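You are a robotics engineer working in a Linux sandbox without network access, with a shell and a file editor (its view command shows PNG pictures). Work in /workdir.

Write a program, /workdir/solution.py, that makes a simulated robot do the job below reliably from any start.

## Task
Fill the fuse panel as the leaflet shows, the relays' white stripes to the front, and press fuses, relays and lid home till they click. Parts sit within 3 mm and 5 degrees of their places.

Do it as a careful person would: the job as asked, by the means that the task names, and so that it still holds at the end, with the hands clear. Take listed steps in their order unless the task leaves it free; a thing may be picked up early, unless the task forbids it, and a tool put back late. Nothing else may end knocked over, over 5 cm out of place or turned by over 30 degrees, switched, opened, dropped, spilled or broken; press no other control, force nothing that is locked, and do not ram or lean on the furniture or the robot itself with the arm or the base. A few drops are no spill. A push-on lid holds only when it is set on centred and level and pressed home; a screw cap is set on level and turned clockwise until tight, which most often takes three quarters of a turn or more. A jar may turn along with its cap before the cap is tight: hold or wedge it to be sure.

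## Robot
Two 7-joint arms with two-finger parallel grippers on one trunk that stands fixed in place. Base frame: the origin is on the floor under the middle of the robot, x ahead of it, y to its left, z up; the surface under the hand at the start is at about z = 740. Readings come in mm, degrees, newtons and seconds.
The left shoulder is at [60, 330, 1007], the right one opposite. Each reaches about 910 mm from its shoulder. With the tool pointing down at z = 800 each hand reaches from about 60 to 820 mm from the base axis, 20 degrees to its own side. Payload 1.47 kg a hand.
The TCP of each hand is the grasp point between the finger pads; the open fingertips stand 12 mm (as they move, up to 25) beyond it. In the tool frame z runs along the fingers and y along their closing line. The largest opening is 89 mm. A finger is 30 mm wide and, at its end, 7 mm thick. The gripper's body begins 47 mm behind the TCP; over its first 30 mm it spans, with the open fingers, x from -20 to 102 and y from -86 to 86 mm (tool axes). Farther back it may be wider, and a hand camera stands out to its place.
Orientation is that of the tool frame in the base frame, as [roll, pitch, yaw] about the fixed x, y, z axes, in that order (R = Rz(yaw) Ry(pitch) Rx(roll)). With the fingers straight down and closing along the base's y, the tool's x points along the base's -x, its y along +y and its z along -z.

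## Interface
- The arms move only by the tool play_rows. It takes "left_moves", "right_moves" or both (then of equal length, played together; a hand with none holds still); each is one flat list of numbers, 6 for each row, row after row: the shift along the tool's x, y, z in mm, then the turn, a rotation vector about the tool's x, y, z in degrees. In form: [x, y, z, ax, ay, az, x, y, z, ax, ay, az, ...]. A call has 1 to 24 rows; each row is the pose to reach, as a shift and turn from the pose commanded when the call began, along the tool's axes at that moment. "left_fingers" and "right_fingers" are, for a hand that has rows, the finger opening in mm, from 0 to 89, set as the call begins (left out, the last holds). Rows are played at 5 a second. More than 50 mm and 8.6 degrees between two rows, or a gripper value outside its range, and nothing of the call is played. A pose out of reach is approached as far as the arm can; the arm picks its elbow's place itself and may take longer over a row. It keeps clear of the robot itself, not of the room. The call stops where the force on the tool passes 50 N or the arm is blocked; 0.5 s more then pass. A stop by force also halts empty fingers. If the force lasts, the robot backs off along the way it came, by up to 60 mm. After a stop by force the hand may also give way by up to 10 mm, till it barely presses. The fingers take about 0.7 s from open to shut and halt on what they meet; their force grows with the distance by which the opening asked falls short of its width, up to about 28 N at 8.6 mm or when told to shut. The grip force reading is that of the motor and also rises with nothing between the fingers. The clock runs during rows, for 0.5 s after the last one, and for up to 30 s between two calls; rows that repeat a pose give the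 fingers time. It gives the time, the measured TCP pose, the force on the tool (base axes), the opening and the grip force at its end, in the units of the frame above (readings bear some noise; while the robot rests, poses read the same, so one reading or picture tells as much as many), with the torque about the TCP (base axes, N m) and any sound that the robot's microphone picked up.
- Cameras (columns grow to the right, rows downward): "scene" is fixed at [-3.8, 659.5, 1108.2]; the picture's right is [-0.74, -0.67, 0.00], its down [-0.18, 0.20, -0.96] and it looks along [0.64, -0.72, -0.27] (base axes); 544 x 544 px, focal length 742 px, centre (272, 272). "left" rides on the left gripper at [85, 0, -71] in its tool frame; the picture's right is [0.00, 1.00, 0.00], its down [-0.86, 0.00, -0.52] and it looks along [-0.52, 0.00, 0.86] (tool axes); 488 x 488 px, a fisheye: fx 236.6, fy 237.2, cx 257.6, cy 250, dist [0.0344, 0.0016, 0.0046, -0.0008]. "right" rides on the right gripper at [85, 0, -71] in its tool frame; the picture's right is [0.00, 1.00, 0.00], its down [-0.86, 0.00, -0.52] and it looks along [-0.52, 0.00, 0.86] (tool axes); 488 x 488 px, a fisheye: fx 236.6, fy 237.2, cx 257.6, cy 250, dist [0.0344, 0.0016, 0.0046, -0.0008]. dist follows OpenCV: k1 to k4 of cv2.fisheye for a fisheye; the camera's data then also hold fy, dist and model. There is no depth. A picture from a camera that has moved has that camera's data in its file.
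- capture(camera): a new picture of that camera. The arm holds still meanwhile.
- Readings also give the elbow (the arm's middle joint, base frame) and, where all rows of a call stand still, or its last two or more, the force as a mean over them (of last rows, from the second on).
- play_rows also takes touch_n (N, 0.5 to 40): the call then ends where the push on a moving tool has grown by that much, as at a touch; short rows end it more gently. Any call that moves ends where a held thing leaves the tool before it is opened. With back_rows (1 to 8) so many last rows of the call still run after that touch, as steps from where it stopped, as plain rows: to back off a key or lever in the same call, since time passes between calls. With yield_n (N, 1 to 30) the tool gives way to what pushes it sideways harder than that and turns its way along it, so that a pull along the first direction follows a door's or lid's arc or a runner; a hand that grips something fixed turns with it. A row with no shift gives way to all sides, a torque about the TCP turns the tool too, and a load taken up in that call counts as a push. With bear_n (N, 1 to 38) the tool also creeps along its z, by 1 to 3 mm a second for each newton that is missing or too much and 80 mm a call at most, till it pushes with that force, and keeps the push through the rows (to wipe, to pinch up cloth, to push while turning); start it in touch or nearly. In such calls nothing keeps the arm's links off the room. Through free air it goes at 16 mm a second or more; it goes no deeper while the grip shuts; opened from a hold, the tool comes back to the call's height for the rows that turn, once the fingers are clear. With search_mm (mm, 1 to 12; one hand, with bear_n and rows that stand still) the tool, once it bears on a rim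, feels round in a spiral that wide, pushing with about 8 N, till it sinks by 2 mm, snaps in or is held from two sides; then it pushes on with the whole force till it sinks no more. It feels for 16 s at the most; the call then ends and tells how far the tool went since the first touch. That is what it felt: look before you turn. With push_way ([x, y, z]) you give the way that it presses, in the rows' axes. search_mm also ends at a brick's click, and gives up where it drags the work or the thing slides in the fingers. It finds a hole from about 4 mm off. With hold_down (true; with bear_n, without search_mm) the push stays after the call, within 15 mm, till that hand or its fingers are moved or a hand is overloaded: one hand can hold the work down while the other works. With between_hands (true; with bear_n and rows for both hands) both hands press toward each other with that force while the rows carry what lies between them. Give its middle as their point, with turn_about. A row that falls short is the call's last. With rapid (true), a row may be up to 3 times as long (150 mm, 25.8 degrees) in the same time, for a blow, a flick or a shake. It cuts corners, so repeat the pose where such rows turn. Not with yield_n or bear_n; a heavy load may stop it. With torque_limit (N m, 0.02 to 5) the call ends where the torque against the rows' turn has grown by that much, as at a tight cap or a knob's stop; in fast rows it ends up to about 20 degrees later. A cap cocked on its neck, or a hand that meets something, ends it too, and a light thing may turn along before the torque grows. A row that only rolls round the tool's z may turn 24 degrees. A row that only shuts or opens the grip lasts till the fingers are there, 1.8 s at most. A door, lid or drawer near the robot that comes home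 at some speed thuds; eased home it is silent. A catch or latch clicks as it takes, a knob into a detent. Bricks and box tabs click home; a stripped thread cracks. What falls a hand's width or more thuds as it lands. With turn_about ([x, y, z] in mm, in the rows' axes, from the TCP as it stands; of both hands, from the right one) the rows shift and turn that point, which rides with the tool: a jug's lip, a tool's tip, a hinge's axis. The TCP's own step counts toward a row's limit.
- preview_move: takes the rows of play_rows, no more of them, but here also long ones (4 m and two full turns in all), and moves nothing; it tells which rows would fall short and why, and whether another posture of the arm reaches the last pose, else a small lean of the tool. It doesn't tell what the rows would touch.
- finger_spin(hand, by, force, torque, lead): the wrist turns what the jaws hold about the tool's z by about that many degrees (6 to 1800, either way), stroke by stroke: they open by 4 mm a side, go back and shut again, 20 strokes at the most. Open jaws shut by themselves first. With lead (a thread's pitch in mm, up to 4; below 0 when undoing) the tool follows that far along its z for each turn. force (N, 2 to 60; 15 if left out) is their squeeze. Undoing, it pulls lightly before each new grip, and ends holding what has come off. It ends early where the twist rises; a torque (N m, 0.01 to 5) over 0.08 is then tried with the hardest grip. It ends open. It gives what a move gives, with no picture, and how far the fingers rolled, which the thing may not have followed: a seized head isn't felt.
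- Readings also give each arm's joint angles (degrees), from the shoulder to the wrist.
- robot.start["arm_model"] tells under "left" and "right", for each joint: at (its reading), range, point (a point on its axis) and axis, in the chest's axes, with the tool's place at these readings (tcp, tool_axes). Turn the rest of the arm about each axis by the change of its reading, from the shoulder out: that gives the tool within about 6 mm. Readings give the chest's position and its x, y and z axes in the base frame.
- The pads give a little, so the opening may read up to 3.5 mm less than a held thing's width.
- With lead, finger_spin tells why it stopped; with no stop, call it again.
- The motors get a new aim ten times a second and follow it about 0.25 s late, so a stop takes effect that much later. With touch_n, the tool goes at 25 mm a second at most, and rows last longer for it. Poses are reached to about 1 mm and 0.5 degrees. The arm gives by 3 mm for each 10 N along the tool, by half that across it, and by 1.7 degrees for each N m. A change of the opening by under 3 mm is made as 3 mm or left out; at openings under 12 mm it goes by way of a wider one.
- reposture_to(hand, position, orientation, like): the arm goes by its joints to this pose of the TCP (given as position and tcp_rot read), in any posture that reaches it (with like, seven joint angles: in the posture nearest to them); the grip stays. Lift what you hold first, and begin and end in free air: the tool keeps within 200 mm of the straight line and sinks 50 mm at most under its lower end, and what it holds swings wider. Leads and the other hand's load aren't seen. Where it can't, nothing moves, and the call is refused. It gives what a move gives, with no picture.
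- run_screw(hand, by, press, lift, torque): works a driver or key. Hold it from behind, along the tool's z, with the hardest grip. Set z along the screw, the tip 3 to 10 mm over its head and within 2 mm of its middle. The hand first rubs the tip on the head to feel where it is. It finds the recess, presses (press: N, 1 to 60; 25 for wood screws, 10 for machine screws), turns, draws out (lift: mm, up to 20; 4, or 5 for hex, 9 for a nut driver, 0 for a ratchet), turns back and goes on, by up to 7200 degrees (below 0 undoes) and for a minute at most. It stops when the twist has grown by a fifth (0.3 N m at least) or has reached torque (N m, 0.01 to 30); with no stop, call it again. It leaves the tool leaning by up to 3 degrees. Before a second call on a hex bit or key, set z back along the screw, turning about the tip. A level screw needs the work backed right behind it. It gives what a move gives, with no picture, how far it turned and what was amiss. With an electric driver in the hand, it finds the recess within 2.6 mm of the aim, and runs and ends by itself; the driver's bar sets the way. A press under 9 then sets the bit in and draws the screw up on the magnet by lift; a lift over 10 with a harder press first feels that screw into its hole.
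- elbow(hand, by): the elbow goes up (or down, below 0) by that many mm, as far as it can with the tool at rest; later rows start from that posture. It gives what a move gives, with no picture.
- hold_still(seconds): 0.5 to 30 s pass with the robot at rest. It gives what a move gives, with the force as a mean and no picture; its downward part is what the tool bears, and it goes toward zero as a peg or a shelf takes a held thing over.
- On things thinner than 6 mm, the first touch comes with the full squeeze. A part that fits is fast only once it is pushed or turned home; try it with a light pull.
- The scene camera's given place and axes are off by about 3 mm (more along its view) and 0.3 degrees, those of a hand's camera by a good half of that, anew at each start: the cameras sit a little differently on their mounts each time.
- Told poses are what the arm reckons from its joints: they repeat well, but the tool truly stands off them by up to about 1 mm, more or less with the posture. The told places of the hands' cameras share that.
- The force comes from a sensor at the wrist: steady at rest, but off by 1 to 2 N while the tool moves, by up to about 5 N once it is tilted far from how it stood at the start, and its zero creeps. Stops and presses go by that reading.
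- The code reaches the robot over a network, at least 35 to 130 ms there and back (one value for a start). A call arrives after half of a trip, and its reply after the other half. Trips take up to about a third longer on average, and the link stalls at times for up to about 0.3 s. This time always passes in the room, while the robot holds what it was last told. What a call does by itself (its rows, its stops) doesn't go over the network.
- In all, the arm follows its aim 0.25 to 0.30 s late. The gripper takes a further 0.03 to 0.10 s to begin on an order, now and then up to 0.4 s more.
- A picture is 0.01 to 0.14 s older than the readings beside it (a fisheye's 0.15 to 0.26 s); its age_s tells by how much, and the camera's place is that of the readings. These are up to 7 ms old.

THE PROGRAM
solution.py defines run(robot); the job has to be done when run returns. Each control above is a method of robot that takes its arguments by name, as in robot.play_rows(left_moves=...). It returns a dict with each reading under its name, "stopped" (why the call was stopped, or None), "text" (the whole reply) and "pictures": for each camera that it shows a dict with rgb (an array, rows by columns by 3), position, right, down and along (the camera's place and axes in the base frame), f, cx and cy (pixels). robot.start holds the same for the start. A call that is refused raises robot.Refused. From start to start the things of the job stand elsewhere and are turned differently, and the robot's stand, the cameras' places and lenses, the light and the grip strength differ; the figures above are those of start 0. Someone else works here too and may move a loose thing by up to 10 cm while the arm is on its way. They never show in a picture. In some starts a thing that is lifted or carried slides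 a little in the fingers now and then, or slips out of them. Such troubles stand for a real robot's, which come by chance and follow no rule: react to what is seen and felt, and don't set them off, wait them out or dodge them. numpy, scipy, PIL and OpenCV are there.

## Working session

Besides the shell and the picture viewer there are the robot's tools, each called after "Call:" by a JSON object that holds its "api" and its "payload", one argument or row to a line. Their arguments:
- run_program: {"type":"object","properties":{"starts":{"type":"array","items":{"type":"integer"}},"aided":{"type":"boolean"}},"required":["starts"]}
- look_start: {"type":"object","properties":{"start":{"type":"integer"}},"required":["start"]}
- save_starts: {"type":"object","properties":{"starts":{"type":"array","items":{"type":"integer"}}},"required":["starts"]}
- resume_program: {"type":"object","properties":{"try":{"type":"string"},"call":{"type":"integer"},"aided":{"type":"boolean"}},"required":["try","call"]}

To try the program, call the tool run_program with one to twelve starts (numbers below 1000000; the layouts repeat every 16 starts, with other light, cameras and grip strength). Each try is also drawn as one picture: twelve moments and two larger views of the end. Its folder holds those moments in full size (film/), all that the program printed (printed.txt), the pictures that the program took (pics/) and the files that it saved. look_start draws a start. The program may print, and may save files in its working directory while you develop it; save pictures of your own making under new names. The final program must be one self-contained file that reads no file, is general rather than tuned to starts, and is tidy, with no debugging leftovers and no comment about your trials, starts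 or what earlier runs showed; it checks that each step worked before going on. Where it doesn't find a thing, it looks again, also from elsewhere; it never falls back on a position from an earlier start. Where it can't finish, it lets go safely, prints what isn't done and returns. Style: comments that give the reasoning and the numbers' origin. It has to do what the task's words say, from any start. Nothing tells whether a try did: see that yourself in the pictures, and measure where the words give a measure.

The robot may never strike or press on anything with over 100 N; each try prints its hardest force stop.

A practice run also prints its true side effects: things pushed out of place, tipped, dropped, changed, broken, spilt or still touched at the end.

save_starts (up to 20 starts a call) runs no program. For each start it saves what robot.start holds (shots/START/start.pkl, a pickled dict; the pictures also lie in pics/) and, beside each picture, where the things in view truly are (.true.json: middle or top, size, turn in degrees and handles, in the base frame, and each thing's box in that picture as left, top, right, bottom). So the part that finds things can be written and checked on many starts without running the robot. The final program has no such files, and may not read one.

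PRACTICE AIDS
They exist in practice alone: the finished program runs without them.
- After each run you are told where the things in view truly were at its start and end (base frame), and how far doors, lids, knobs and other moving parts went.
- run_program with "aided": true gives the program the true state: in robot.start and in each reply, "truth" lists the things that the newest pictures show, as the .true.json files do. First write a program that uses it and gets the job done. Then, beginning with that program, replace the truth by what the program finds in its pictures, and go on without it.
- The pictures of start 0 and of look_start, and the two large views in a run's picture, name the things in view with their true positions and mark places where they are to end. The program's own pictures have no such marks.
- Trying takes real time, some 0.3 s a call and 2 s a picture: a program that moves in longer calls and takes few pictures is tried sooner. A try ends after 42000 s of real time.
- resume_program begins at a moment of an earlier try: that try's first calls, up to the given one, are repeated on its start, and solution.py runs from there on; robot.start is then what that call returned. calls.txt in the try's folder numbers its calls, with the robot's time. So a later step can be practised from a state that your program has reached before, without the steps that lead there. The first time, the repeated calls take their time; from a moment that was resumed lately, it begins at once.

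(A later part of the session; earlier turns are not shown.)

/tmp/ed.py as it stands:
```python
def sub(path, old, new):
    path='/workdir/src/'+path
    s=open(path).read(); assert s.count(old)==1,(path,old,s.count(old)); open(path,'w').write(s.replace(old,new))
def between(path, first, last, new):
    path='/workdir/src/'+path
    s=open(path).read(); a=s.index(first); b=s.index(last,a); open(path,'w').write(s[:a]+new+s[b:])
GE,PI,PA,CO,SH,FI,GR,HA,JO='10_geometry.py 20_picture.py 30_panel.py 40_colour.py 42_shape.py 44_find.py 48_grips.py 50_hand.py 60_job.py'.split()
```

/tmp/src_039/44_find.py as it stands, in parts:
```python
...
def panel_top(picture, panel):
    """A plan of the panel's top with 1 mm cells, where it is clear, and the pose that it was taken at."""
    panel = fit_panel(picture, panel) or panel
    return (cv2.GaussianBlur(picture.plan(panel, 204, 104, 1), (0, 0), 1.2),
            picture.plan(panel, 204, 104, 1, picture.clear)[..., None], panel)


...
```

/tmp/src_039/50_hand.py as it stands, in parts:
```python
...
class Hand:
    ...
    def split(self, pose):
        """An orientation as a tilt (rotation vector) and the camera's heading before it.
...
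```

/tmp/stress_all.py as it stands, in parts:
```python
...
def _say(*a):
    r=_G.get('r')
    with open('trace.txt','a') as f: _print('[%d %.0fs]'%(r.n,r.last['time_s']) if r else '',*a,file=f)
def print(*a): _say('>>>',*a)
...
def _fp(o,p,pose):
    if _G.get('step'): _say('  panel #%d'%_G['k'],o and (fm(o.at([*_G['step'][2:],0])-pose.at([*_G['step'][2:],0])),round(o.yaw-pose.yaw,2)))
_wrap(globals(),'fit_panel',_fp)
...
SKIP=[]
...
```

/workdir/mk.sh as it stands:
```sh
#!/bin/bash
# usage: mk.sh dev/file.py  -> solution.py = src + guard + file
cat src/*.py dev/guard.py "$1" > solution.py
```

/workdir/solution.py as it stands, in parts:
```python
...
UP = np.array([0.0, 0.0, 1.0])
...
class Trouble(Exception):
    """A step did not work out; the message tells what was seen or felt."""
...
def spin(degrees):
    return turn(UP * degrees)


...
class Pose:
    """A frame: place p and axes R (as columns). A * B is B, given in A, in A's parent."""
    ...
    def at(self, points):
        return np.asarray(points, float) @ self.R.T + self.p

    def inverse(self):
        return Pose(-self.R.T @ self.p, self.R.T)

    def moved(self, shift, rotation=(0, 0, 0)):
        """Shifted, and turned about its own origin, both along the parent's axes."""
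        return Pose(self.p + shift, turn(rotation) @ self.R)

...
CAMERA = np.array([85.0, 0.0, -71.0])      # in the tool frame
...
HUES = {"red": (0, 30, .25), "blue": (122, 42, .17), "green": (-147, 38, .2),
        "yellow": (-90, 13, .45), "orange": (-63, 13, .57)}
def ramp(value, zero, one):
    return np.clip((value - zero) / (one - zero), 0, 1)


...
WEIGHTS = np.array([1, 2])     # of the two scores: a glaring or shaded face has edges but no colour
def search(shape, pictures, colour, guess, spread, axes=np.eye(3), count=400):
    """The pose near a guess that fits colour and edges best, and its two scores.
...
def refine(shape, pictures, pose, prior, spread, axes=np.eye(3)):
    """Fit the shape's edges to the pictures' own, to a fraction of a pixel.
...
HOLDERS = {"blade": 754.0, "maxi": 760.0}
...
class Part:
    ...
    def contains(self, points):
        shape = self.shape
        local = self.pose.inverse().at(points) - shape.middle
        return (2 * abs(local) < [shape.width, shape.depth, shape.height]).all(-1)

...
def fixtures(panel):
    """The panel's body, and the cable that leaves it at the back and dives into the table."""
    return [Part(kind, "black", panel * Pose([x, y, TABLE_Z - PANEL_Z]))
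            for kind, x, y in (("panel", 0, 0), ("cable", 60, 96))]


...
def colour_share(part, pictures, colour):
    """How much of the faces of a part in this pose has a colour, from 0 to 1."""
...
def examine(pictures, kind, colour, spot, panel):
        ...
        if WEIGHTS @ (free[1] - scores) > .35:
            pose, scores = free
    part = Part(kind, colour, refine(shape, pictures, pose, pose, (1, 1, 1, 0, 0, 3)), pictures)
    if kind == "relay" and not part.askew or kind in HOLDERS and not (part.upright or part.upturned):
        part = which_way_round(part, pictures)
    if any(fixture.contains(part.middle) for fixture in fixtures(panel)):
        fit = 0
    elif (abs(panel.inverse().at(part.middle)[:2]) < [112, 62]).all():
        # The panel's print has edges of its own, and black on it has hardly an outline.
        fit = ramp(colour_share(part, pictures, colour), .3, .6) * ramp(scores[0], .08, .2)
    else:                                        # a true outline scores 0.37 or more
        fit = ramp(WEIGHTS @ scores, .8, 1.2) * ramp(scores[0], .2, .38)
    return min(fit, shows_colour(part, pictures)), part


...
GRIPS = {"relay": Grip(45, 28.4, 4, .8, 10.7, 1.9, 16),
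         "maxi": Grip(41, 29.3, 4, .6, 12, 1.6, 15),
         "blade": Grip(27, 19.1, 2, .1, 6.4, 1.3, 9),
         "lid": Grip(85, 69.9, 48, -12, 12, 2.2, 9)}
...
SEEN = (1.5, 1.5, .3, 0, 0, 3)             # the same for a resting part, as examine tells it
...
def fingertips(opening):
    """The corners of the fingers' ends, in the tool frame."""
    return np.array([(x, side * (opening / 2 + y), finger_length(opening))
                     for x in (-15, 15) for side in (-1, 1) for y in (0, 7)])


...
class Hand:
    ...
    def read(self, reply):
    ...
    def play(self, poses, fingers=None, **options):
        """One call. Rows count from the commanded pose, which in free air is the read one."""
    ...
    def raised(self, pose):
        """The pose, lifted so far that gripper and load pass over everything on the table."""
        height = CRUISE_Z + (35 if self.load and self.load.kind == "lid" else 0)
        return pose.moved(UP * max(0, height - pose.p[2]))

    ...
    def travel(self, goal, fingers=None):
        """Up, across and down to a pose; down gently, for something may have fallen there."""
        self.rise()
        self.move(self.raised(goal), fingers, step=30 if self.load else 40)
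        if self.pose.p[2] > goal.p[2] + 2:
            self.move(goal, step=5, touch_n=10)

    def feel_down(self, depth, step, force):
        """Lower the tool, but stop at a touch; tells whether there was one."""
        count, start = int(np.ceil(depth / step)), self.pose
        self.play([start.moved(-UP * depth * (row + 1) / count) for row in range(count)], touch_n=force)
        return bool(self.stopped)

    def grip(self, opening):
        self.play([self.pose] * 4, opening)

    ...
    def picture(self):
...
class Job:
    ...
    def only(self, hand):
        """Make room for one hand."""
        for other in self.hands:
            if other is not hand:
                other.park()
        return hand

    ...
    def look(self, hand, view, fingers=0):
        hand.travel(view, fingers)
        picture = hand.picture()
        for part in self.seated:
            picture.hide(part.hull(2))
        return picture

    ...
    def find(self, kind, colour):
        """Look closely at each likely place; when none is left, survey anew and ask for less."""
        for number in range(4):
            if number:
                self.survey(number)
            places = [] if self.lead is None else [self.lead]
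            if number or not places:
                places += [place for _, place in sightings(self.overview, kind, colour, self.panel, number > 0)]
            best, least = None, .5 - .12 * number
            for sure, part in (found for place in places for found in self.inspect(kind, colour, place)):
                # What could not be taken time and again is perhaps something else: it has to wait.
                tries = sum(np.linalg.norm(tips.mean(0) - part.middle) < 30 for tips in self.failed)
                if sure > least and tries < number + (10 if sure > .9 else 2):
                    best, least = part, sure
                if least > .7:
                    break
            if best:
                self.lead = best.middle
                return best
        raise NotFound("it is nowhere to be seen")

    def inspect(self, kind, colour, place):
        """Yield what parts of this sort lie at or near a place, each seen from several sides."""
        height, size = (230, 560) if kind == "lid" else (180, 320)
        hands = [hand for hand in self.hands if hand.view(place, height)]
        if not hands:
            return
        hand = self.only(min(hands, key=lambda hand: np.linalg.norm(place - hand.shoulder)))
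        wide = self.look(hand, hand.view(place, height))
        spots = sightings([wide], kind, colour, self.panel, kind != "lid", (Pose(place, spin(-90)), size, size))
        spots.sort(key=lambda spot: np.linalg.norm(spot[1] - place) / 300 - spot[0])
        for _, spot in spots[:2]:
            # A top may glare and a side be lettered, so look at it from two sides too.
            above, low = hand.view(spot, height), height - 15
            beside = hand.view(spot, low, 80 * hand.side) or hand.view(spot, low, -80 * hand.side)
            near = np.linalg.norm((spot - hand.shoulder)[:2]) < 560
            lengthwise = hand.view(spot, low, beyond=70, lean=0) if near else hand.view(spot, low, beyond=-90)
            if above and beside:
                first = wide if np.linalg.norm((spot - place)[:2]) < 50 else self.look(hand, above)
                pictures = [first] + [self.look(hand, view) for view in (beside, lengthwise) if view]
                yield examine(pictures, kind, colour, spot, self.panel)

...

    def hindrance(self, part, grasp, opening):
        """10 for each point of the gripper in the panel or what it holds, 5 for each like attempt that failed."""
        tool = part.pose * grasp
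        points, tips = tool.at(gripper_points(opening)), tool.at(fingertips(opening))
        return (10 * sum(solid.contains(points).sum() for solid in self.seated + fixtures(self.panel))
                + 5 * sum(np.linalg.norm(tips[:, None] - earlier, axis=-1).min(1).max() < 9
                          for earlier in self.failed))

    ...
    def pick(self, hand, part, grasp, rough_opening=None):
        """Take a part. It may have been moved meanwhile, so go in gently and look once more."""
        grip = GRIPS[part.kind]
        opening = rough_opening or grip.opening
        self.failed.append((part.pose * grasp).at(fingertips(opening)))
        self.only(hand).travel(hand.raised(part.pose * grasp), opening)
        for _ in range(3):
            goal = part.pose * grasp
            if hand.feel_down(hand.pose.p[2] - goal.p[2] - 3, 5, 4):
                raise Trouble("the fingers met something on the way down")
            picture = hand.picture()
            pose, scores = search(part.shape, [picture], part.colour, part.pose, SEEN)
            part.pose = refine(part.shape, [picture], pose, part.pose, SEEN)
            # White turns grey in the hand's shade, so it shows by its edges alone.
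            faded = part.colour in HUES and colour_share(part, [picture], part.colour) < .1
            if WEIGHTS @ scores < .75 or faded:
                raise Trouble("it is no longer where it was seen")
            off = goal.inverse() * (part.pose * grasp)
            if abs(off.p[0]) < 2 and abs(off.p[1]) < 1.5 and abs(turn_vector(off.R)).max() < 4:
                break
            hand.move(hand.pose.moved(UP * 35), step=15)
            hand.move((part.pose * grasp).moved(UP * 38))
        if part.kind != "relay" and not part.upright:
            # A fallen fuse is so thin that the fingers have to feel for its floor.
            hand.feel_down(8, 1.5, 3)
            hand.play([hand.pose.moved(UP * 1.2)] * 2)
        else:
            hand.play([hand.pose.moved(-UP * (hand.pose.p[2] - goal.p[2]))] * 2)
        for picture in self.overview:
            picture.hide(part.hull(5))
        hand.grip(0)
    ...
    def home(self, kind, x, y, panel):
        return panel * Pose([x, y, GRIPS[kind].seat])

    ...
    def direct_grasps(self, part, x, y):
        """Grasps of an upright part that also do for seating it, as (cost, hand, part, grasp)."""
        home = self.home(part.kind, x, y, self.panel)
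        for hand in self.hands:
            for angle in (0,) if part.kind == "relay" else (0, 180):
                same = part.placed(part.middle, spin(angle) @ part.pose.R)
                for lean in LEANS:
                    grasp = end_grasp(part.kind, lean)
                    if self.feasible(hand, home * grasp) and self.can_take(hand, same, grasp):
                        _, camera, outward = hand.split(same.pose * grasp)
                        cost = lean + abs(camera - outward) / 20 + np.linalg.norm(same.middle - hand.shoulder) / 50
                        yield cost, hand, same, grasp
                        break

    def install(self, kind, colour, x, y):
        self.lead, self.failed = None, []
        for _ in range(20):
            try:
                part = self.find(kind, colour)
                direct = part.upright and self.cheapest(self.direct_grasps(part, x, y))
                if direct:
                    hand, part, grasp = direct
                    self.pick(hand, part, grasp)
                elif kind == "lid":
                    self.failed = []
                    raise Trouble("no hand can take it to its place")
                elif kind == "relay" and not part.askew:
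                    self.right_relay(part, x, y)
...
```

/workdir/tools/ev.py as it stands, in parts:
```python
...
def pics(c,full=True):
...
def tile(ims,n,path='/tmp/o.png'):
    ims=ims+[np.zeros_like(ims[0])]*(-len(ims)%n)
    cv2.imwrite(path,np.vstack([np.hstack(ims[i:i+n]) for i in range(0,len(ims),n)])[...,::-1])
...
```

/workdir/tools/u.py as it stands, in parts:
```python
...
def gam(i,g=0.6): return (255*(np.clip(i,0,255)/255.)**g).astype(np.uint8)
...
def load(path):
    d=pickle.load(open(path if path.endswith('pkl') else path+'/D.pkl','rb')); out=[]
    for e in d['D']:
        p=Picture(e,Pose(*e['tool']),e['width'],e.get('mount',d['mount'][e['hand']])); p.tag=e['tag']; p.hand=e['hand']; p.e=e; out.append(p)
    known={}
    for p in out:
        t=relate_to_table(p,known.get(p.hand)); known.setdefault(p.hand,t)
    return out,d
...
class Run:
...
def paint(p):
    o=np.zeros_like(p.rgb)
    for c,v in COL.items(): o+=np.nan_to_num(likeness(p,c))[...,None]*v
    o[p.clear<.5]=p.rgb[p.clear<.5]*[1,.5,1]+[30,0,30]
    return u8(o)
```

View /tmp/o.png

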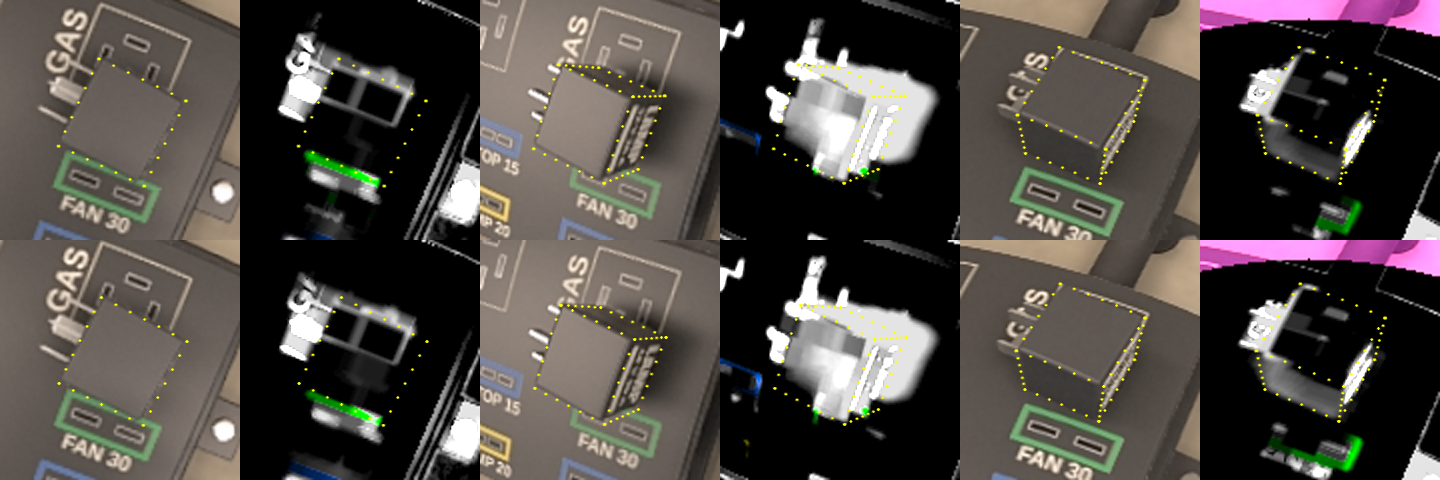

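```bash
cd /workdir; cat > /tmp/e.py <<'EOF'
exec(open('/tmp/ed.py').read())
sub(FI,'''        # The panel's print has edges of its own, and black on it has hardly an outline.
        fit = ramp(colour_share(part, pictures, colour), .3, .6) * ramp(scores[0], .08, .2)
''','''        # The panel's print has edges of its own, so go by colour; black shows only here and there.
        share = colour_share(part, pictures, colour)
        fit = ramp(share, .05, .4) if colour == "black" else ramp(share, .3, .6) * ramp(scores[0], .08, .2)
''')
between(JO,'''        self.failed.append((part.pose * grasp).at(fingertips(opening)))''','''            picture = hand.picture()
            pose, scores = search(part.shape''','''        again = self.tries(part) > 0
        self.failed.append((part.pose * grasp).at(fingertips(opening)))
        self.only(hand).travel(hand.raised(part.pose * grasp), opening)
        for _ in range(3):
            goal = part.pose * grasp
            if hand.feel_down(hand.pose.p[2] - goal.p[2] - 3, 5, 4):
                raise Trouble("the fingers met something on the way down")
            sight = np.linspace(part.middle, hand.pose.at(CAMERA), 40)[1:]
            if any(solid.contains(sight).any() for solid in self.solids()):
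                break
''')
sub(JO,'''            part.pose = refine(part.shape, [picture], pose, part.pose, SEEN)
            # White turns grey in the hand's shade, so it shows by its edges alone.
            faded = part.colour in HUES and colour_share(part, [picture], part.colour) < .1
            if WEIGHTS @ scores < .75 or faded:
                raise Trouble("it is no longer where it was seen")
''','''            # White turns grey in the hand's shade, so it shows by its edges alone.
            faded = part.colour in HUES and colour_share(part, [picture], part.colour) < .1
            if WEIGHTS @ scores < .75 or faded:
                if again:                        # it was found here anew, so it merely shows badly
                    break
                raise Trouble("it is no longer where it was seen")
            part.pose = refine(part.shape, [picture], pose, part.pose, SEEN)
''')
sub(JO,'''                tries = sum(np.linalg.norm(tips.mean(0) - part.middle) < 30 for tips in self.failed)
                if sure > least and tries < number''','''                if sure > least and self.tries(part) < number''')
sub(JO,'''    def inspect(self''','''    def tries(self, part):
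        """How often the fingers went for this place in vain."""
        return sum(np.linalg.norm((tips.mean(0) - part.middle)[:2]) < 30 for tips in self.failed)

    def inspect(self''')
sub(JO,'''    def hindrance(self''','''    def solids(self):
        return self.seated + fixtures(self.panel)

    def hindrance(self''')
sub(JO,"for solid in self.seated + fixtures(self.panel))","for solid in self.solids())")
sub(JO,'if part.kind != "relay" and not part.upright:','if part.kind in HOLDERS and not part.upright:')
sub(JO,"spin(angle) @ part.pose.R)\n                for lean","part.pose.R @ spin(angle))\n                for lean")
sub(JO,'direct = part.upright and self','direct = (part.upright or kind == "lid") and self')
sub(JO,'kind != "lid", (Pose(place','True, (Pose(place')
EOF
python3 /tmp/e.py
cat > dev/stress_lid.py <<'EOF'

SKIP+=['blade']
_rng=np.random.default_rng(); _DROP={'n':0}
_seat=Job.seat
def _seat2(job,hand,x,y,doubt):
    if _G['step'][0]=='lid' and _DROP['n']<4:
        _DROP['n']+=1; load=hand.load; u=_rng.random()
        porch=job.porch(hand,(x,y)); hover=(job.home(load.kind,x,y,hand.panel)*load.pose.inverse()).moved(UP*(GRIPS[load.kind].entry+14))
        top=hand.raised(hover); hand.travel(porch)
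        if u<.8: how='approach'; goal=Pose(porch.p+_rng.uniform(.3,1)*(top.p-porch.p),porch.R)
        else: how='hover'; goal=hover
        hand.travel(goal)
        hand.lost_at=hand.pose.at(load.middle); hand.load=None
        hand.grip(hand.width+5); hand.play([hand.pose.moved(UP*z) for z in (10,20,30,30)]); hand.grip(0)
        raise Trouble('DROP '+how)
    return _seat(job,hand,x,y,doubt)
Job.seat=_seat2
_inst3=Job.install
def _install3(job,*step):
    r=_G['r']; r.calls=r.n+(150 if step[0]=='lid' else 600)
    _inst3(job,*step)
Job.install=_install3
EOF
cat dev/main.py dev/stress_lid.py > /tmp/stress_all.py && ./mk.sh /tmp/stress_all.py && python3 -c "import ast;ast.parse(open('solution.py').read())"; rm -rf runs/039*/pics
python3 - <<'EOF'
s=open('/workdir/dev/main.py').read()
s=s.replace("    if _G.get('step'): _say('  panel #%d'","    if _G.get('step') and traceback.extract_stack()[-3].name=='seat': _say('  panel #%d'")
open('/workdir/dev/main.py','w').write(s)
EOF
cat dev/main.py dev/stress_lid.py > /tmp/stress_all.py && ./mk.sh /tmp/stress_all.py
```

```text
(no output)
```

Call:
{"api": "run_program", "payload": {
  "starts": [320,323,326,327,330,331],
  "aided": true
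}}

```text
start 320: the program crashed; ended at 1313 s after 1044 calls; force stops 0; side effects: none; picture: runs/040_start320/film.png
truly, at the start (base frame, mm): grey relay middle [468.0, -312.0, 759.0], turned -98.0 degrees; black relay middle [576.0, -398.0, 754.0], turned 116.0 degrees; green relay middle [446.0, -157.0, 759.0], turned -120.0 degrees; green maxi fuse middle [696.0, 168.0, 764.0], turned -122.0 degrees; blue maxi fuse middle [728.0, 219.0, 764.0], turned -122.0 degrees; red blade fuse middle [567.0, 234.0, 757.0], turned -82.0 degrees; orange blade fuse middle [529.0, 182.0, 757.0], turned -82.0 degrees; yellow blade fuse middle [579.0, 143.0, 757.0], turned -82.0 degrees; blue blade fuse middle [517.0, 273.0, 757.0], turned -82.0 degrees; blue blade fuse middle [573.0, 188.0, 757.0], turned -82.0 degrees; white blade fuse middle [536.0, 137.0, 757.0], turned -82.0 degrees; red blade fuse middle [523.0, 228.0, 757.0], turned -82.0 degrees; yellow blade fuse middle [560.0, 279.0, 757.0], turned -82.0 degrees; panel lid middle [714.0, -313.0, 772.0], turned -92.0 degrees; long fuse holder middle [548.0, 208.0, 747.0], turned -82.0 degrees; short fuse holder middle [712.0, 194.0, 750.0], turned -122.0 degrees
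truly, at the end (base frame, mm): grey relay middle [670.0, 36.0, 784.0], turned -90.0 degrees; black relay middle [670.0, -30.0, 784.0], turned -90.0 degrees; green relay middle [670.0, -96.0, 784.0], turned -90.0 degrees; green maxi fuse middle [628.0, -105.0, 780.0], turned -90.0 degrees; blue maxi fuse middle [601.0, -105.0, 782.0], turned -90.0 degrees; red blade fuse middle [567.0, 234.0, 757.0], turned -82.0 degrees; orange blade fuse middle [529.0, 182.0, 757.0], turned -82.0 degrees; yellow blade fuse middle [579.0, 143.0, 757.0], turned -82.0 degrees; blue blade fuse middle [517.0, 273.0, 757.0], turned -82.0 degrees; blue blade fuse middle [573.0, 188.0, 757.0], turned -82.0 degrees; white blade fuse middle [536.0, 137.0, 757.0], turned -82.0 degrees; red blade fuse middle [523.0, 228.0, 757.0], turned -82.0 degrees; yellow blade fuse middle [560.0, 279.0, 757.0], turned -82.0 degrees; panel lid middle [714.0, -313.0, 772.0], turned -92.0 degrees
budget spent

start 323: the program crashed; ended at 651 s after 517 calls; force stops 0; side effects: none; picture: runs/040_start323/film.png
truly, at the start (base frame, mm): grey relay middle [508.0, -232.0, 759.0], turned -79.0 degrees; black relay middle [526.0, -290.0, 759.0], turned -109.0 degrees; green relay middle [561.0, -169.0, 759.0], turned -84.0 degrees; green maxi fuse middle [798.0, 223.0, 764.0], turned -65.0 degrees; blue maxi fuse middle [773.0, 278.0, 764.0], turned -65.0 degrees; red blade fuse middle [530.0, 218.0, 757.0], turned -68.0 degrees; orange blade fuse middle [507.0, 159.0, 757.0], turned -68.0 degrees; yellow blade fuse middle [565.0, 133.0, 757.0], turned -68.0 degrees; blue blade fuse middle [472.0, 244.0, 757.0], turned -68.0 degrees; blue blade fuse middle [547.0, 176.0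, 757.0], turned -68.0 degrees; white blade fuse middle [524.0, 117.0, 757.0], turned -68.0 degrees; red blade fuse middle [489.0, 202.0, 757.0], turned -68.0 degrees; yellow blade fuse middle [513.0, 261.0, 757.0], turned -68.0 degrees; panel lid middle [708.0, -272.0, 772.0], turned -85.0 degrees; long fuse holder middle [518.0, 189.0, 747.0], turned -68.0 degrees
truly, at the end (base frame, mm): grey relay middle [720.0, 36.0, 784.0], turned -90.0 degrees; black relay middle [720.0, -30.0, 784.0], turned -90.0 degrees; green relay middle [720.0, -96.0, 784.0], turned -90.0 degrees; green maxi fuse middle [678.0, -105.0, 781.0], turned -90.0 degrees; blue maxi fuse middle [651.0, -105.0, 781.0], turned -90.0 degrees; red blade fuse middle [530.0, 218.0, 757.0], turned -68.0 degrees; orange blade fuse middle [507.0, 159.0, 757.0], turned -68.0 degrees; yellow blade fuse middle [565.0, 133.0, 757.0], turned -68.0 degrees; blue blade fuse middle [472.0, 244.0, 757.0], turned -68.0 degrees; blue blade fuse middle [547.0, 176.0, 757.0], turned -68.0 degrees; white blade fuse middle [524.0, 117.0, 757.0], turned -68.0 degrees; red blade fuse middle [489.0, 202.0, 757.0], turned -68.0 degrees; yellow blade fuse middle [513.0, 261.0, 757.0], turned -68.0 degrees; panel lid middle [578.0, -34.0, 790.0], turned -90.0 degrees; long fuse holder middle [518.0, 189.0, 747.0], turned -68.0 degrees; leaflet middle [997.0, -10.0, 873.0], turned -106.0 degrees
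budget spent

start 326: the program ran to its end; ended at 768 s after 634 calls; force stops 0; side effects: none; picture: runs/040_start326/film.png
truly, at the start (base frame, mm): grey relay middle [500.0, -255.0, 759.0], turned -96.0 degrees; black relay middle [547.0, -418.0, 759.0], turned -121.0 degrees; green relay middle [422.0, -202.0, 759.0], turned -57.0 degrees; green maxi fuse middle [797.0, 173.0, 764.0], turned -105.0 degrees; blue maxi fuse middle [812.0, 231.0, 764.0], turned -105.0 degrees; red blade fuse middle [593.0, 216.0, 757.0], turned -59.0 degrees; orange blade fuse middle [579.0, 154.0, 757.0], turned -59.0 degrees; yellow blade fuse middle [640.0, 137.0, 757.0], turned -59.0 degrees; blue blade fuse middle [532.0, 233.0, 757.0], turned -59.0 degrees; blue blade fuse middle [617.0, 176.0, 757.0], turned -59.0 degrees; white blade fuse middle [602.0, 114.0, 757.0], turned -59.0 degrees; red blade fuse middle [555.0, 193.0, 757.0], turned -59.0 degrees; yellow blade fuse middle [570.0, 255.0, 757.0], turned -59.0 degrees; panel lid middle [714.0, -343.0, 772.0], turned -95.0 degrees; long fuse holder middle [586.0, 185.0, 747.0], turned -59.0 degrees
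truly, at the end (base frame, mm): grey relay middle [670.0, -14.0, 784.0], turned -90.0 degrees; black relay middle [670.0, -80.0, 784.0], turned -90.0 degrees; green relay middle [670.0, -146.0, 784.0], turned -90.0 degrees; green maxi fuse middle [628.0, -155.0, 781.0], turned -90.0 degrees; blue maxi fuse middle [812.0, 231.0, 764.0], turned -105.0 degrees; red blade fuse middle [593.0, 216.0, 757.0], turned -59.0 degrees; orange blade fuse middle [579.0, 154.0, 757.0], turned -59.0 degrees; yellow blade fuse middle [640.0, 137.0, 757.0], turned -59.0 degrees; blue blade fuse middle [532.0, 233.0, 757.0], turned -59.0 degrees; blue blade fuse middle [617.0, 176.0, 757.0], turned -59.0 degrees; white blade fuse middle [602.0, 114.0, 757.0], turned -59.0 degrees; red blade fuse middle [555.0, 193.0, 757.0], turned -59.0 degrees; yellow blade fuse middle [570.0, 255.0, 757.0], turned -59.0 degrees; panel lid middle [714.0, -343.0, 772.0], turned -95.0 degrees

start 327: the program crashed; ended at 764 s after 597 calls; force stops 0; side effects: none; picture: runs/040_start327/film.png
truly, at the start (base frame, mm): grey relay middle [432.0, -293.0, 759.0], turned -121.0 degrees; black relay middle [473.0, -384.0, 754.0], turned -116.0 degrees; green relay middle [489.0, -201.0, 759.0], turned -79.0 degrees; green maxi fuse middle [644.0, 152.0, 764.0], turned -127.0 degrees; blue maxi fuse middle [680.0, 200.0, 764.0], turned -127.0 degrees; red blade fuse middle [528.0, 258.0, 757.0], turned -104.0 degrees; orange blade fuse middle [474.0, 224.0, 757.0], turned -104.0 degrees; yellow blade fuse middle [505.0, 169.0, 757.0], turned -104.0 degrees; blue blade fuse middle [497.0, 314.0, 757.0], turned -104.0 degrees; blue blade fuse middle [517.0, 213.0, 757.0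], turned -104.0 degrees; white blade fuse middle [463.0, 180.0, 757.0], turned -104.0 degrees; red blade fuse middle [486.0, 269.0, 757.0], turned -104.0 degrees; yellow blade fuse middle [540.0, 303.0, 757.0], turned -104.0 degrees; panel lid middle [652.0, -334.0, 772.0], turned -98.0 degrees; long fuse holder middle [501.0, 241.0, 747.0], turned -104.0 degrees; short fuse holder middle [662.0, 176.0, 750.0], turned -127.0 degrees
truly, at the end (base frame, mm): red blade fuse middle [528.0, 258.0, 757.0], turned -104.0 degrees; orange blade fuse middle [474.0, 224.0, 757.0], turned -104.0 degrees; yellow blade fuse middle [505.0, 169.0, 757.0], turned -104.0 degrees; blue blade fuse middle [497.0, 314.0, 757.0], turned -104.0 degrees; blue blade fuse middle [517.0, 213.0, 757.0], turned -104.0 degrees; white blade fuse middle [463.0, 180.0, 757.0], turned -104.0 degrees; red blade fuse middle [486.0, 269.0, 757.0], turned -104.0 degrees; yellow blade fuse middle [540.0, 303.0, 757.0], turned -104.0 degrees; panel lid middle [640.0, -30.0, 797.0], turned -90.0 degrees; long fuse holder middle [501.0, 241.0, 747.0], turned -104.0 degrees
budget spent

start 330: the program crashed; ended at 751 s after 583 calls; force stops 0; side effects: none; picture: runs/040_start330/film.png
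truly, at the start (base frame, mm): grey relay middle [537.0, -191.0, 754.0], turned 135.0 degrees; black relay middle [600.0, -285.0, 759.0], turned -85.0 degrees; green relay middle [463.0, -126.0, 759.0], turned -74.0 degrees; green maxi fuse middle [702.0, 239.0, 764.0], turned -52.0 degrees; blue maxi fuse middle [664.0, 286.0, 764.0], turned -52.0 degrees; red blade fuse middle [571.0, 176.0, 757.0], turned -81.0 degrees; orange blade fuse middle [535.0, 123.0, 757.0], turned -81.0 degrees; yellow blade fuse middle [586.0, 85.0, 757.0], turned -81.0 degrees; blue blade fuse middle [520.0, 214.0, 757.0], turned -81.0 degrees; blue blade fuse middle [578.0, 130.0, 757.0], turned -81.0 degrees; white blade fuse middle [542.0, 78.0, 757.0], turned -81.0 degrees; red blade fuse middle [527.0, 168.0, 757.0], turned -81.0 degrees; yellow blade fuse middle [563.0, 221.0, 757.0], turned -81.0 degrees; panel lid middle [716.0, -285.0, 772.0], turned -77.0 degrees; long fuse holder middle [553.0, 149.0, 747.0], turned -81.0 degrees
truly, at the end (base frame, mm): red blade fuse middle [571.0, 176.0, 757.0], turned -81.0 degrees; orange blade fuse middle [535.0, 123.0, 757.0], turned -81.0 degrees; yellow blade fuse middle [586.0, 85.0, 757.0], turned -81.0 degrees; blue blade fuse middle [520.0, 214.0, 757.0], turned -81.0 degrees; blue blade fuse middle [578.0, 130.0, 757.0], turned -81.0 degrees; white blade fuse middle [542.0, 78.0, 757.0], turned -81.0 degrees; red blade fuse middle [527.0, 168.0, 757.0], turned -81.0 degrees; yellow blade fuse middle [563.0, 221.0, 757.0], turned -81.0 degrees; panel lid middle [690.0, -30.0, 797.0], turned -90.0 degrees
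budget spent

start 331: the program crashed; ended at 622 s after 483 calls; force stops 0; side effects: none; picture: runs/040_start331/film.png
truly, at the start (base frame, mm): grey relay middle [417.0, -325.0, 759.0], turned -74.0 degrees; black relay middle [478.0, -399.0, 759.0], turned -117.0 degrees; green relay middle [507.0, -283.0, 759.0], turned -87.0 degrees; green maxi fuse middle [722.0, 99.0, 764.0], turned -87.0 degrees; blue maxi fuse middle [719.0, 159.0, 764.0], turned -87.0 degrees; red blade fuse middle [494.0, 144.0, 757.0], turned -62.0 degrees; orange blade fuse middle [478.0, 83.0, 757.0], turned -62.0 degrees; yellow blade fuse middle [538.0, 63.0, 757.0], turned -62.0 degrees; blue blade fuse middle [434.0, 164.0, 757.0], turned -62.0 degrees; blue blade fuse middle [516.0, 104.0, 757.0], turned -62.0 degrees; white blade fuse middle [500.0, 42.0, 757.0], turned -62.0 degrees; red blade fuse middle [456.0, 123.0, 757.0], turned -62.0 degrees; yellow blade fuse middle [473.0, 185.0, 757.0], turned -62.0 degrees; panel lid middle [692.0, -354.0, 772.0], turned -82.0 degrees; long fuse holder middle [486.0, 114.0, 747.0], turned -62.0 degrees; short fuse holder middle [721.0, 129.0, 750.0], turned -87.0 degrees
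truly, at the end (base frame, mm): grey relay middle [670.0, -14.0, 784.0], turned -90.0 degrees; black relay middle [670.0, -80.0, 784.0], turned -90.0 degrees; green relay middle [670.0, -146.0, 784.0], turned -90.0 degrees; green maxi fuse middle [628.0, -155.0, 781.0], turned -90.0 degrees; red blade fuse middle [494.0, 144.0, 757.0], turned -62.0 degrees; orange blade fuse middle [478.0, 83.0, 757.0], turned -62.0 degrees; blue blade fuse middle [434.0, 164.0, 757.0], turned -62.0 degrees; blue blade fuse middle [516.0, 104.0, 757.0], turned -62.0 degrees; white blade fuse middle [500.0, 43.0, 757.0], turned -62.0 degrees; red blade fuse middle [456.0, 123.0, 757.0], turned -62.0 degrees; yellow blade fuse middle [472.0, 185.0, 757.0], turned -62.0 degrees; panel lid middle [564.0, -84.0, 799.0], turned -90.0 degrees
budget spent
```

```bash
cd /workdir; python3 tools/st.py 040 0 | cut -c1-330; grep -A40 "===== maxi blue" runs/040_start326/trace.txt | cut -c1-210 | head -30; echo; grep -A14 "===== lid" runs/040_start320/trace.txt | cut -c1-210
```

```text
   [50 relay grey -66 : p, it has turned in the fingers, SLIP, survey, p*2, OK
   [443 relay black 0 : p, SLIP, p*2, OK
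   [748 maxi green 75 : p, m, OK
   [894 lid black 0 : survey, the right hand does not get to [  22. -449.  933*2
040_start320 ok 5 of 6 [1045 1313s] end real 1176 pictures 188 step ('lid', 'black'
   [367 lid black 0 : p, DROP approach, survey
040_start323 ok 5 of 6 [518 651s] end real 583 pictures 86 step ('lid', 'black', 0,
   [279 maxi blue 75 : survey*3, it is nowhere to be seen. Not fitted: blue maxi,
040_start326 ok 4 of 5 [634 768s] end real 713 pictures 129 step ('maxi', 'blue', 7
   [119 relay black 0 : GONE, p*3, OK
   [447 lid black 0 : p, DROP hover, survey*2
040_start327 ok 5 of 6 [598 764s] end real 676 pictures 104 step ('lid', 'black', 0
   [433 lid black 0 : p, DROP hover, survey, the right hand does not get to [ 150. -364.  933, the right hand does not get to [ 420. -570. 1000*2
040_start330 ok 5 of 6 [584 751s] end real 663 pictures 93 step ('lid', 'black', 0,
   [333 lid black 0 : p, DROP approach, survey
040_start331 ok 5 of 6 [484 622s] end real 570 pictures 85 step ('lid', 'black', 0,
[279 345s] ===== maxi blue 75 -38.5
[291 360s] examine [36, 37, 38] 531 233 (1.4 1.4) sure 0.01 at 533.4 229.5 756.6 yaw -57 tilt 180 | err -278.6 -1.5 -7.4 yaw -105.0 tilt 0
[304 377s] examine [39, 40, 41] 615 177 (1.4 1.4) sure 0.00 at 615.4 180.1 758.4 yaw -57 tilt 180 | err -196.6 -50.9 -5.6 yaw -105.0 tilt 0
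[318 395s] examine [42, 43, 44] 616 176 (1.4 1.4) sure 0.00 at 615.9 180.8 758.9 yaw -57 tilt 180 | err -196.1 -50.2 -5.1 yaw -105.0 tilt 0
[318 395s] survey 1
[391 476s] examine [63, 64, 65] 615 176 (1.4 1.4) sure 0.00 at 615.7 179.8 757.5 yaw -59 tilt 180 | err -196.3 -51.2 -6.5 yaw -105.0 tilt 0
[404 492s] examine [66, 67, 68] 531 233 (1.4 1.2) sure 0.00 at 529.0 235.8 756.6 yaw -58 tilt 180 | err -283.0 4.8 -7.4 yaw -105.0 tilt 0
[417 509s] examine [69, 70, 71] 615 177 (1.4 1.4) sure 0.00 at 615.2 180.2 758.1 yaw -56 tilt 180 | err -196.8 -50.8 -5.9 yaw -105.0 tilt 0
[424 522s] survey 2
[494 597s] examine [91, 92, 93] 616 176 (1.4 1.3) sure 0.00 at 615.3 180.3 758.5 yaw -57 tilt 180 | err -196.7 -50.7 -5.5 yaw -105.0 tilt 0
[507 613s] examine [94, 95, 96] 528 239 (1.4 1.4) sure 0.00 at 528.6 236.7 756.4 yaw -58 tilt 180 | err -283.4 5.7 -7.6 yaw -105.0 tilt 0
[519 629s] examine [97, 98, 99] 531 233 (1.4 1.4) sure 0.10 at 532.7 228.9 755.7 yaw -61 tilt 180 | err -279.3 -2.1 -8.3 yaw -105.0 tilt 0
[532 645s] examine [100, 101, 102] 615 177 (1.4 1.4) sure 0.00 at 615.4 180.5 758.7 yaw -55 tilt 180 | err -196.6 -50.5 -5.3 yaw -105.0 tilt 0
[532 645s] survey 3
[605 727s] examine [121, 122, 123] 616 176 (1.4 1.3) sure 0.00 at 615.1 179.9 757.7 yaw -54 tilt 180 | err -196.9 -51.1 -6.3 yaw -105.0 tilt 0
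[618 743s] examine [124, 125, 126] 531 233 (1.4 1.3) sure 0.13 at 533.0 229.7 756.6 yaw -58 tilt 180 | err -279.0 -1.3 -7.4 yaw -105.0 tilt 0
[631 760s] examine [127, 128, 129] 615 177 (1.4 1.3) sure 0.00 at 613.2 179.3 758.2 yaw -60 tilt 180 | err -198.8 -51.7 -5.8 yaw -105.0 tilt 0
[631 760s] >>> Stopped: it is nowhere to be seen. Not fitted: blue maxi, red blade, orange blade, yellow blade, blue blade, blue blade, white blade, red blade, yellow blade, black lid
[634 768s] end real 713 pictures 129 step ('maxi', 'blue', 75, -38.5)

[894 1138s] ===== lid black 0 0
[906 1154s] examine [149, 150, 151] 700 -330 (1.5) sure 0.40 at 713.9 -312.8 772.1 yaw -92 tilt 0 | err -0.1 0.2 0.1 yaw -92.0 tilt 0
[912 1164s] survey 1
[981 1239s] examine [171, 172, 173] 700 -330 (1.6) sure 0.45 at 713.9 -312.9 772.0 yaw -92 tilt 0 | err -0.1 0.1 0.0 yaw -92.0 tilt 0
[994 1252s] examine [175, 176, 177] 250 -740 (0.2) sure 0.00 at 263.3 -718.6 772.0 yaw -81 tilt 0 | err -450.7 -405.6 0.0 yaw -92.0 tilt 0
[995 1256s]    ! right right hand out of reach, approached as far as the arm can: row 9 (row 9: the arm would meet the robot's body; short by 20.0 mm and 2.0 degrees) at 34 -465 933 lean 8 head -105 q -102 -94 
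[996 1257s]    ! right right hand out of reach, approached as far as the arm can: row 1 (row 1: the arm would meet the robot's body; short by 20.0 mm and 3.0 degrees) at 34 -465 933 lean 7 head -105 q -102 -94 
[997 1257s]    ! right right hand out of reach, approached as far as the arm can: row 1 (row 1: the arm would meet the robot's body; short by 20.0 mm and 3.0 degrees) at 34 -465 933 lean 7 head -105 q -102 -94 
[998 1258s]    ! right right hand out of reach, approached as far as the arm can: row 1 (row 1: the arm would meet the robot's body; short by 20.0 mm and 3.0 degrees) at 34 -465 933 lean 7 head -105 q -102 -94 
[999 1259s]    ! right right hand out of reach, approached as far as the arm can: row 1 (row 1: the arm would meet the robot's body; short by 20.0 mm and 3.0 degrees) at 34 -465 933 lean 7 head -105 q -102 -94 
[999 1259s] >>> black lid: the right hand does not get to [  22. -449.  933.]
[1010 1272s] examine [178, 179, 180] 710 -330 (1.5) sure 0.30 at 714.0 -312.7 772.3 yaw -92 tilt 0 | err -0.0 0.3 0.3 yaw -92.0 tilt 0
[1022 1284s] examine [182, 183, 184] 250 -740 (0.3) sure 0.00 at 241.2 -719.9 771.6 yaw -1 tilt 0 | err -472.8 -406.9 -0.4 yaw -92.0 tilt 0
[1023 1287s]    ! right right hand out of reach, approached as far as the arm can: row 9 (row 9: the arm would meet the robot's body; short by 17.0 mm and 2.0 degrees) at 32 -464 933 lean 8 head -105 q -106 -95
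[1024 1288s]    ! right right hand out of reach, approached as far as the arm can: row 1 (row 1: the arm would meet the robot's body; short by 18.0 mm and 2.0 degrees) at 32 -464 933 lean 8 head -105 q -106 -95
```

```bash
cd /workdir; grep -n "LEAFLET_BEHIND\|LEAFLET_HALF" /tmp/src_036/*.py | cut -c1-200; for t in runs/03[5-9]*/trace.txt runs/040*/trace.txt; do grep -A1 "===== lid" $t | grep -o "([0-9.]*) sure [0-9.]*" | tr '\n' ' '; done; echo
cat >> tools/ev.py <<'EOF'
def prep(R):
    EM={}
    for h in ('left','right'):
        C=[e for e in R.E[:16] if e['tag']=='prepare' and e['hand']==h]
        v=np.array([l for l in open(R.dir+'/trace.txt') if 'calib True '+h in l][-1].split(h)[1].split(),float)
        EM[h]=np.median([panel_top(p,Pose(v[6:9],spin(v[9])))[0] for p in pics(dict(E=[dict(e,mount=v[:6]) for e in C]),False)],0); EM[h+'m']=v
    return EM
EOF
sed -i 's/LEAFLET\[:LEAFLET.index(tuple(e\[.step.\]))\]/(LEAFLET[:LEAFLET.index(tuple(e["step"]))] if e["step"][0]!="lid" else LEAFLET[:c.get("seated",0)])/' tools/ev.py
cat > /tmp/v.py <<'EOF'
__name__='x'; exec(open('/workdir/tools/ev.py').read())
ims=[]
R=Run('040_start320'); EM=prep(R); P=pics(dict(E=[R.E[k] for k in (149,150)],empty=EM['right']))
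for p in P: ims+=[gam(p.rgb[40:440,44:444],.8),paint(p)[40:440,44:444]]
for n in (323,327,330,331):
    R=Run('040_start%d'%n); EM=prep(R); call=int([l for l in open(R.dir+'/trace.txt') if 'DROP' in l][0][1:].split()[0])
    k=next(k for k,e in enumerate(R.E) if e['call']>call); p=pics(dict(E=[R.E[k]],empty=EM[R.E[k]['hand']]))[0]
    print(n,k,[t for t in R.E[k]['truth'] if 'lid' in t['name']]); ims+=[gam(p.rgb[40:440,44:444],.8),paint(p)[40:440,44:444]]
tile(ims,4)
EOF
python3 /tmp/v.py
```

```text
/tmp/src_036/30_panel.py:7:LEAFLET_BEHIND = 140.0     # from this far behind the panel's middle, the leaflet leans back
/tmp/src_036/44_find.py:74:    score[(from_panel[..., 1] > LEAFLET_BEHIND + 20) & (abs(from_panel[..., 0]) < 300)] = 0
/tmp/src_036/50_hand.py:81:                and (y < LEAFLET_BEHIND + .7 * (z + PANEL_Z - TABLE_Z) or abs(x) > 380))
(1.6) sure 1.00 (1.4) sure 1.00 (1.5) sure 1.00 (1.5) sure 1.00 (1.5) sure 1.00 (1.5) sure 1.00 (1.6) sure 1.00 (1.6) sure 1.00 (1.4) sure 0.91 (1.5) sure 0.95 (1.7) sure 1.00 (1.4) sure 1.00 (1.6) sure 1.00 (1.6) sure 1.00 (1.5) sure 0.40 (1.7) sure 1.00 (1.5) sure 1.00 (1.7) sure 1.00 (1.5) sure 1.00 
323 49 [{'name': 'panel lid', 'centre': [578.0, -34.0, 790.0], 'size': [217.0, 119.0, 64.0], 'yaw': -90.0, 'tilt': 19, 'foot_top_z': [740.0, 840.0]}]
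327 68 [{'name': 'panel lid', 'centre': [640.0, -30.0, 797.0], 'size': [217.0, 119.0, 64.0], 'yaw': -90.0, 'tilt': 0, 'foot_top_z': [765.0, 829.0]}]
330 65 [{'name': 'panel lid', 'centre': [690.0, -30.0, 797.0], 'size': [217.0, 119.0, 64.0], 'yaw': -90.0, 'tilt': 0, 'foot_top_z': [765.0, 829.0]}]
331 49 [{'name': 'panel lid', 'centre': [564.0, -84.0, 799.0], 'size': [217.0, 119.0, 64.0], 'yaw': -90.0, 'tilt': 29, 'foot_top_z': [740.0, 859.0]}]
```

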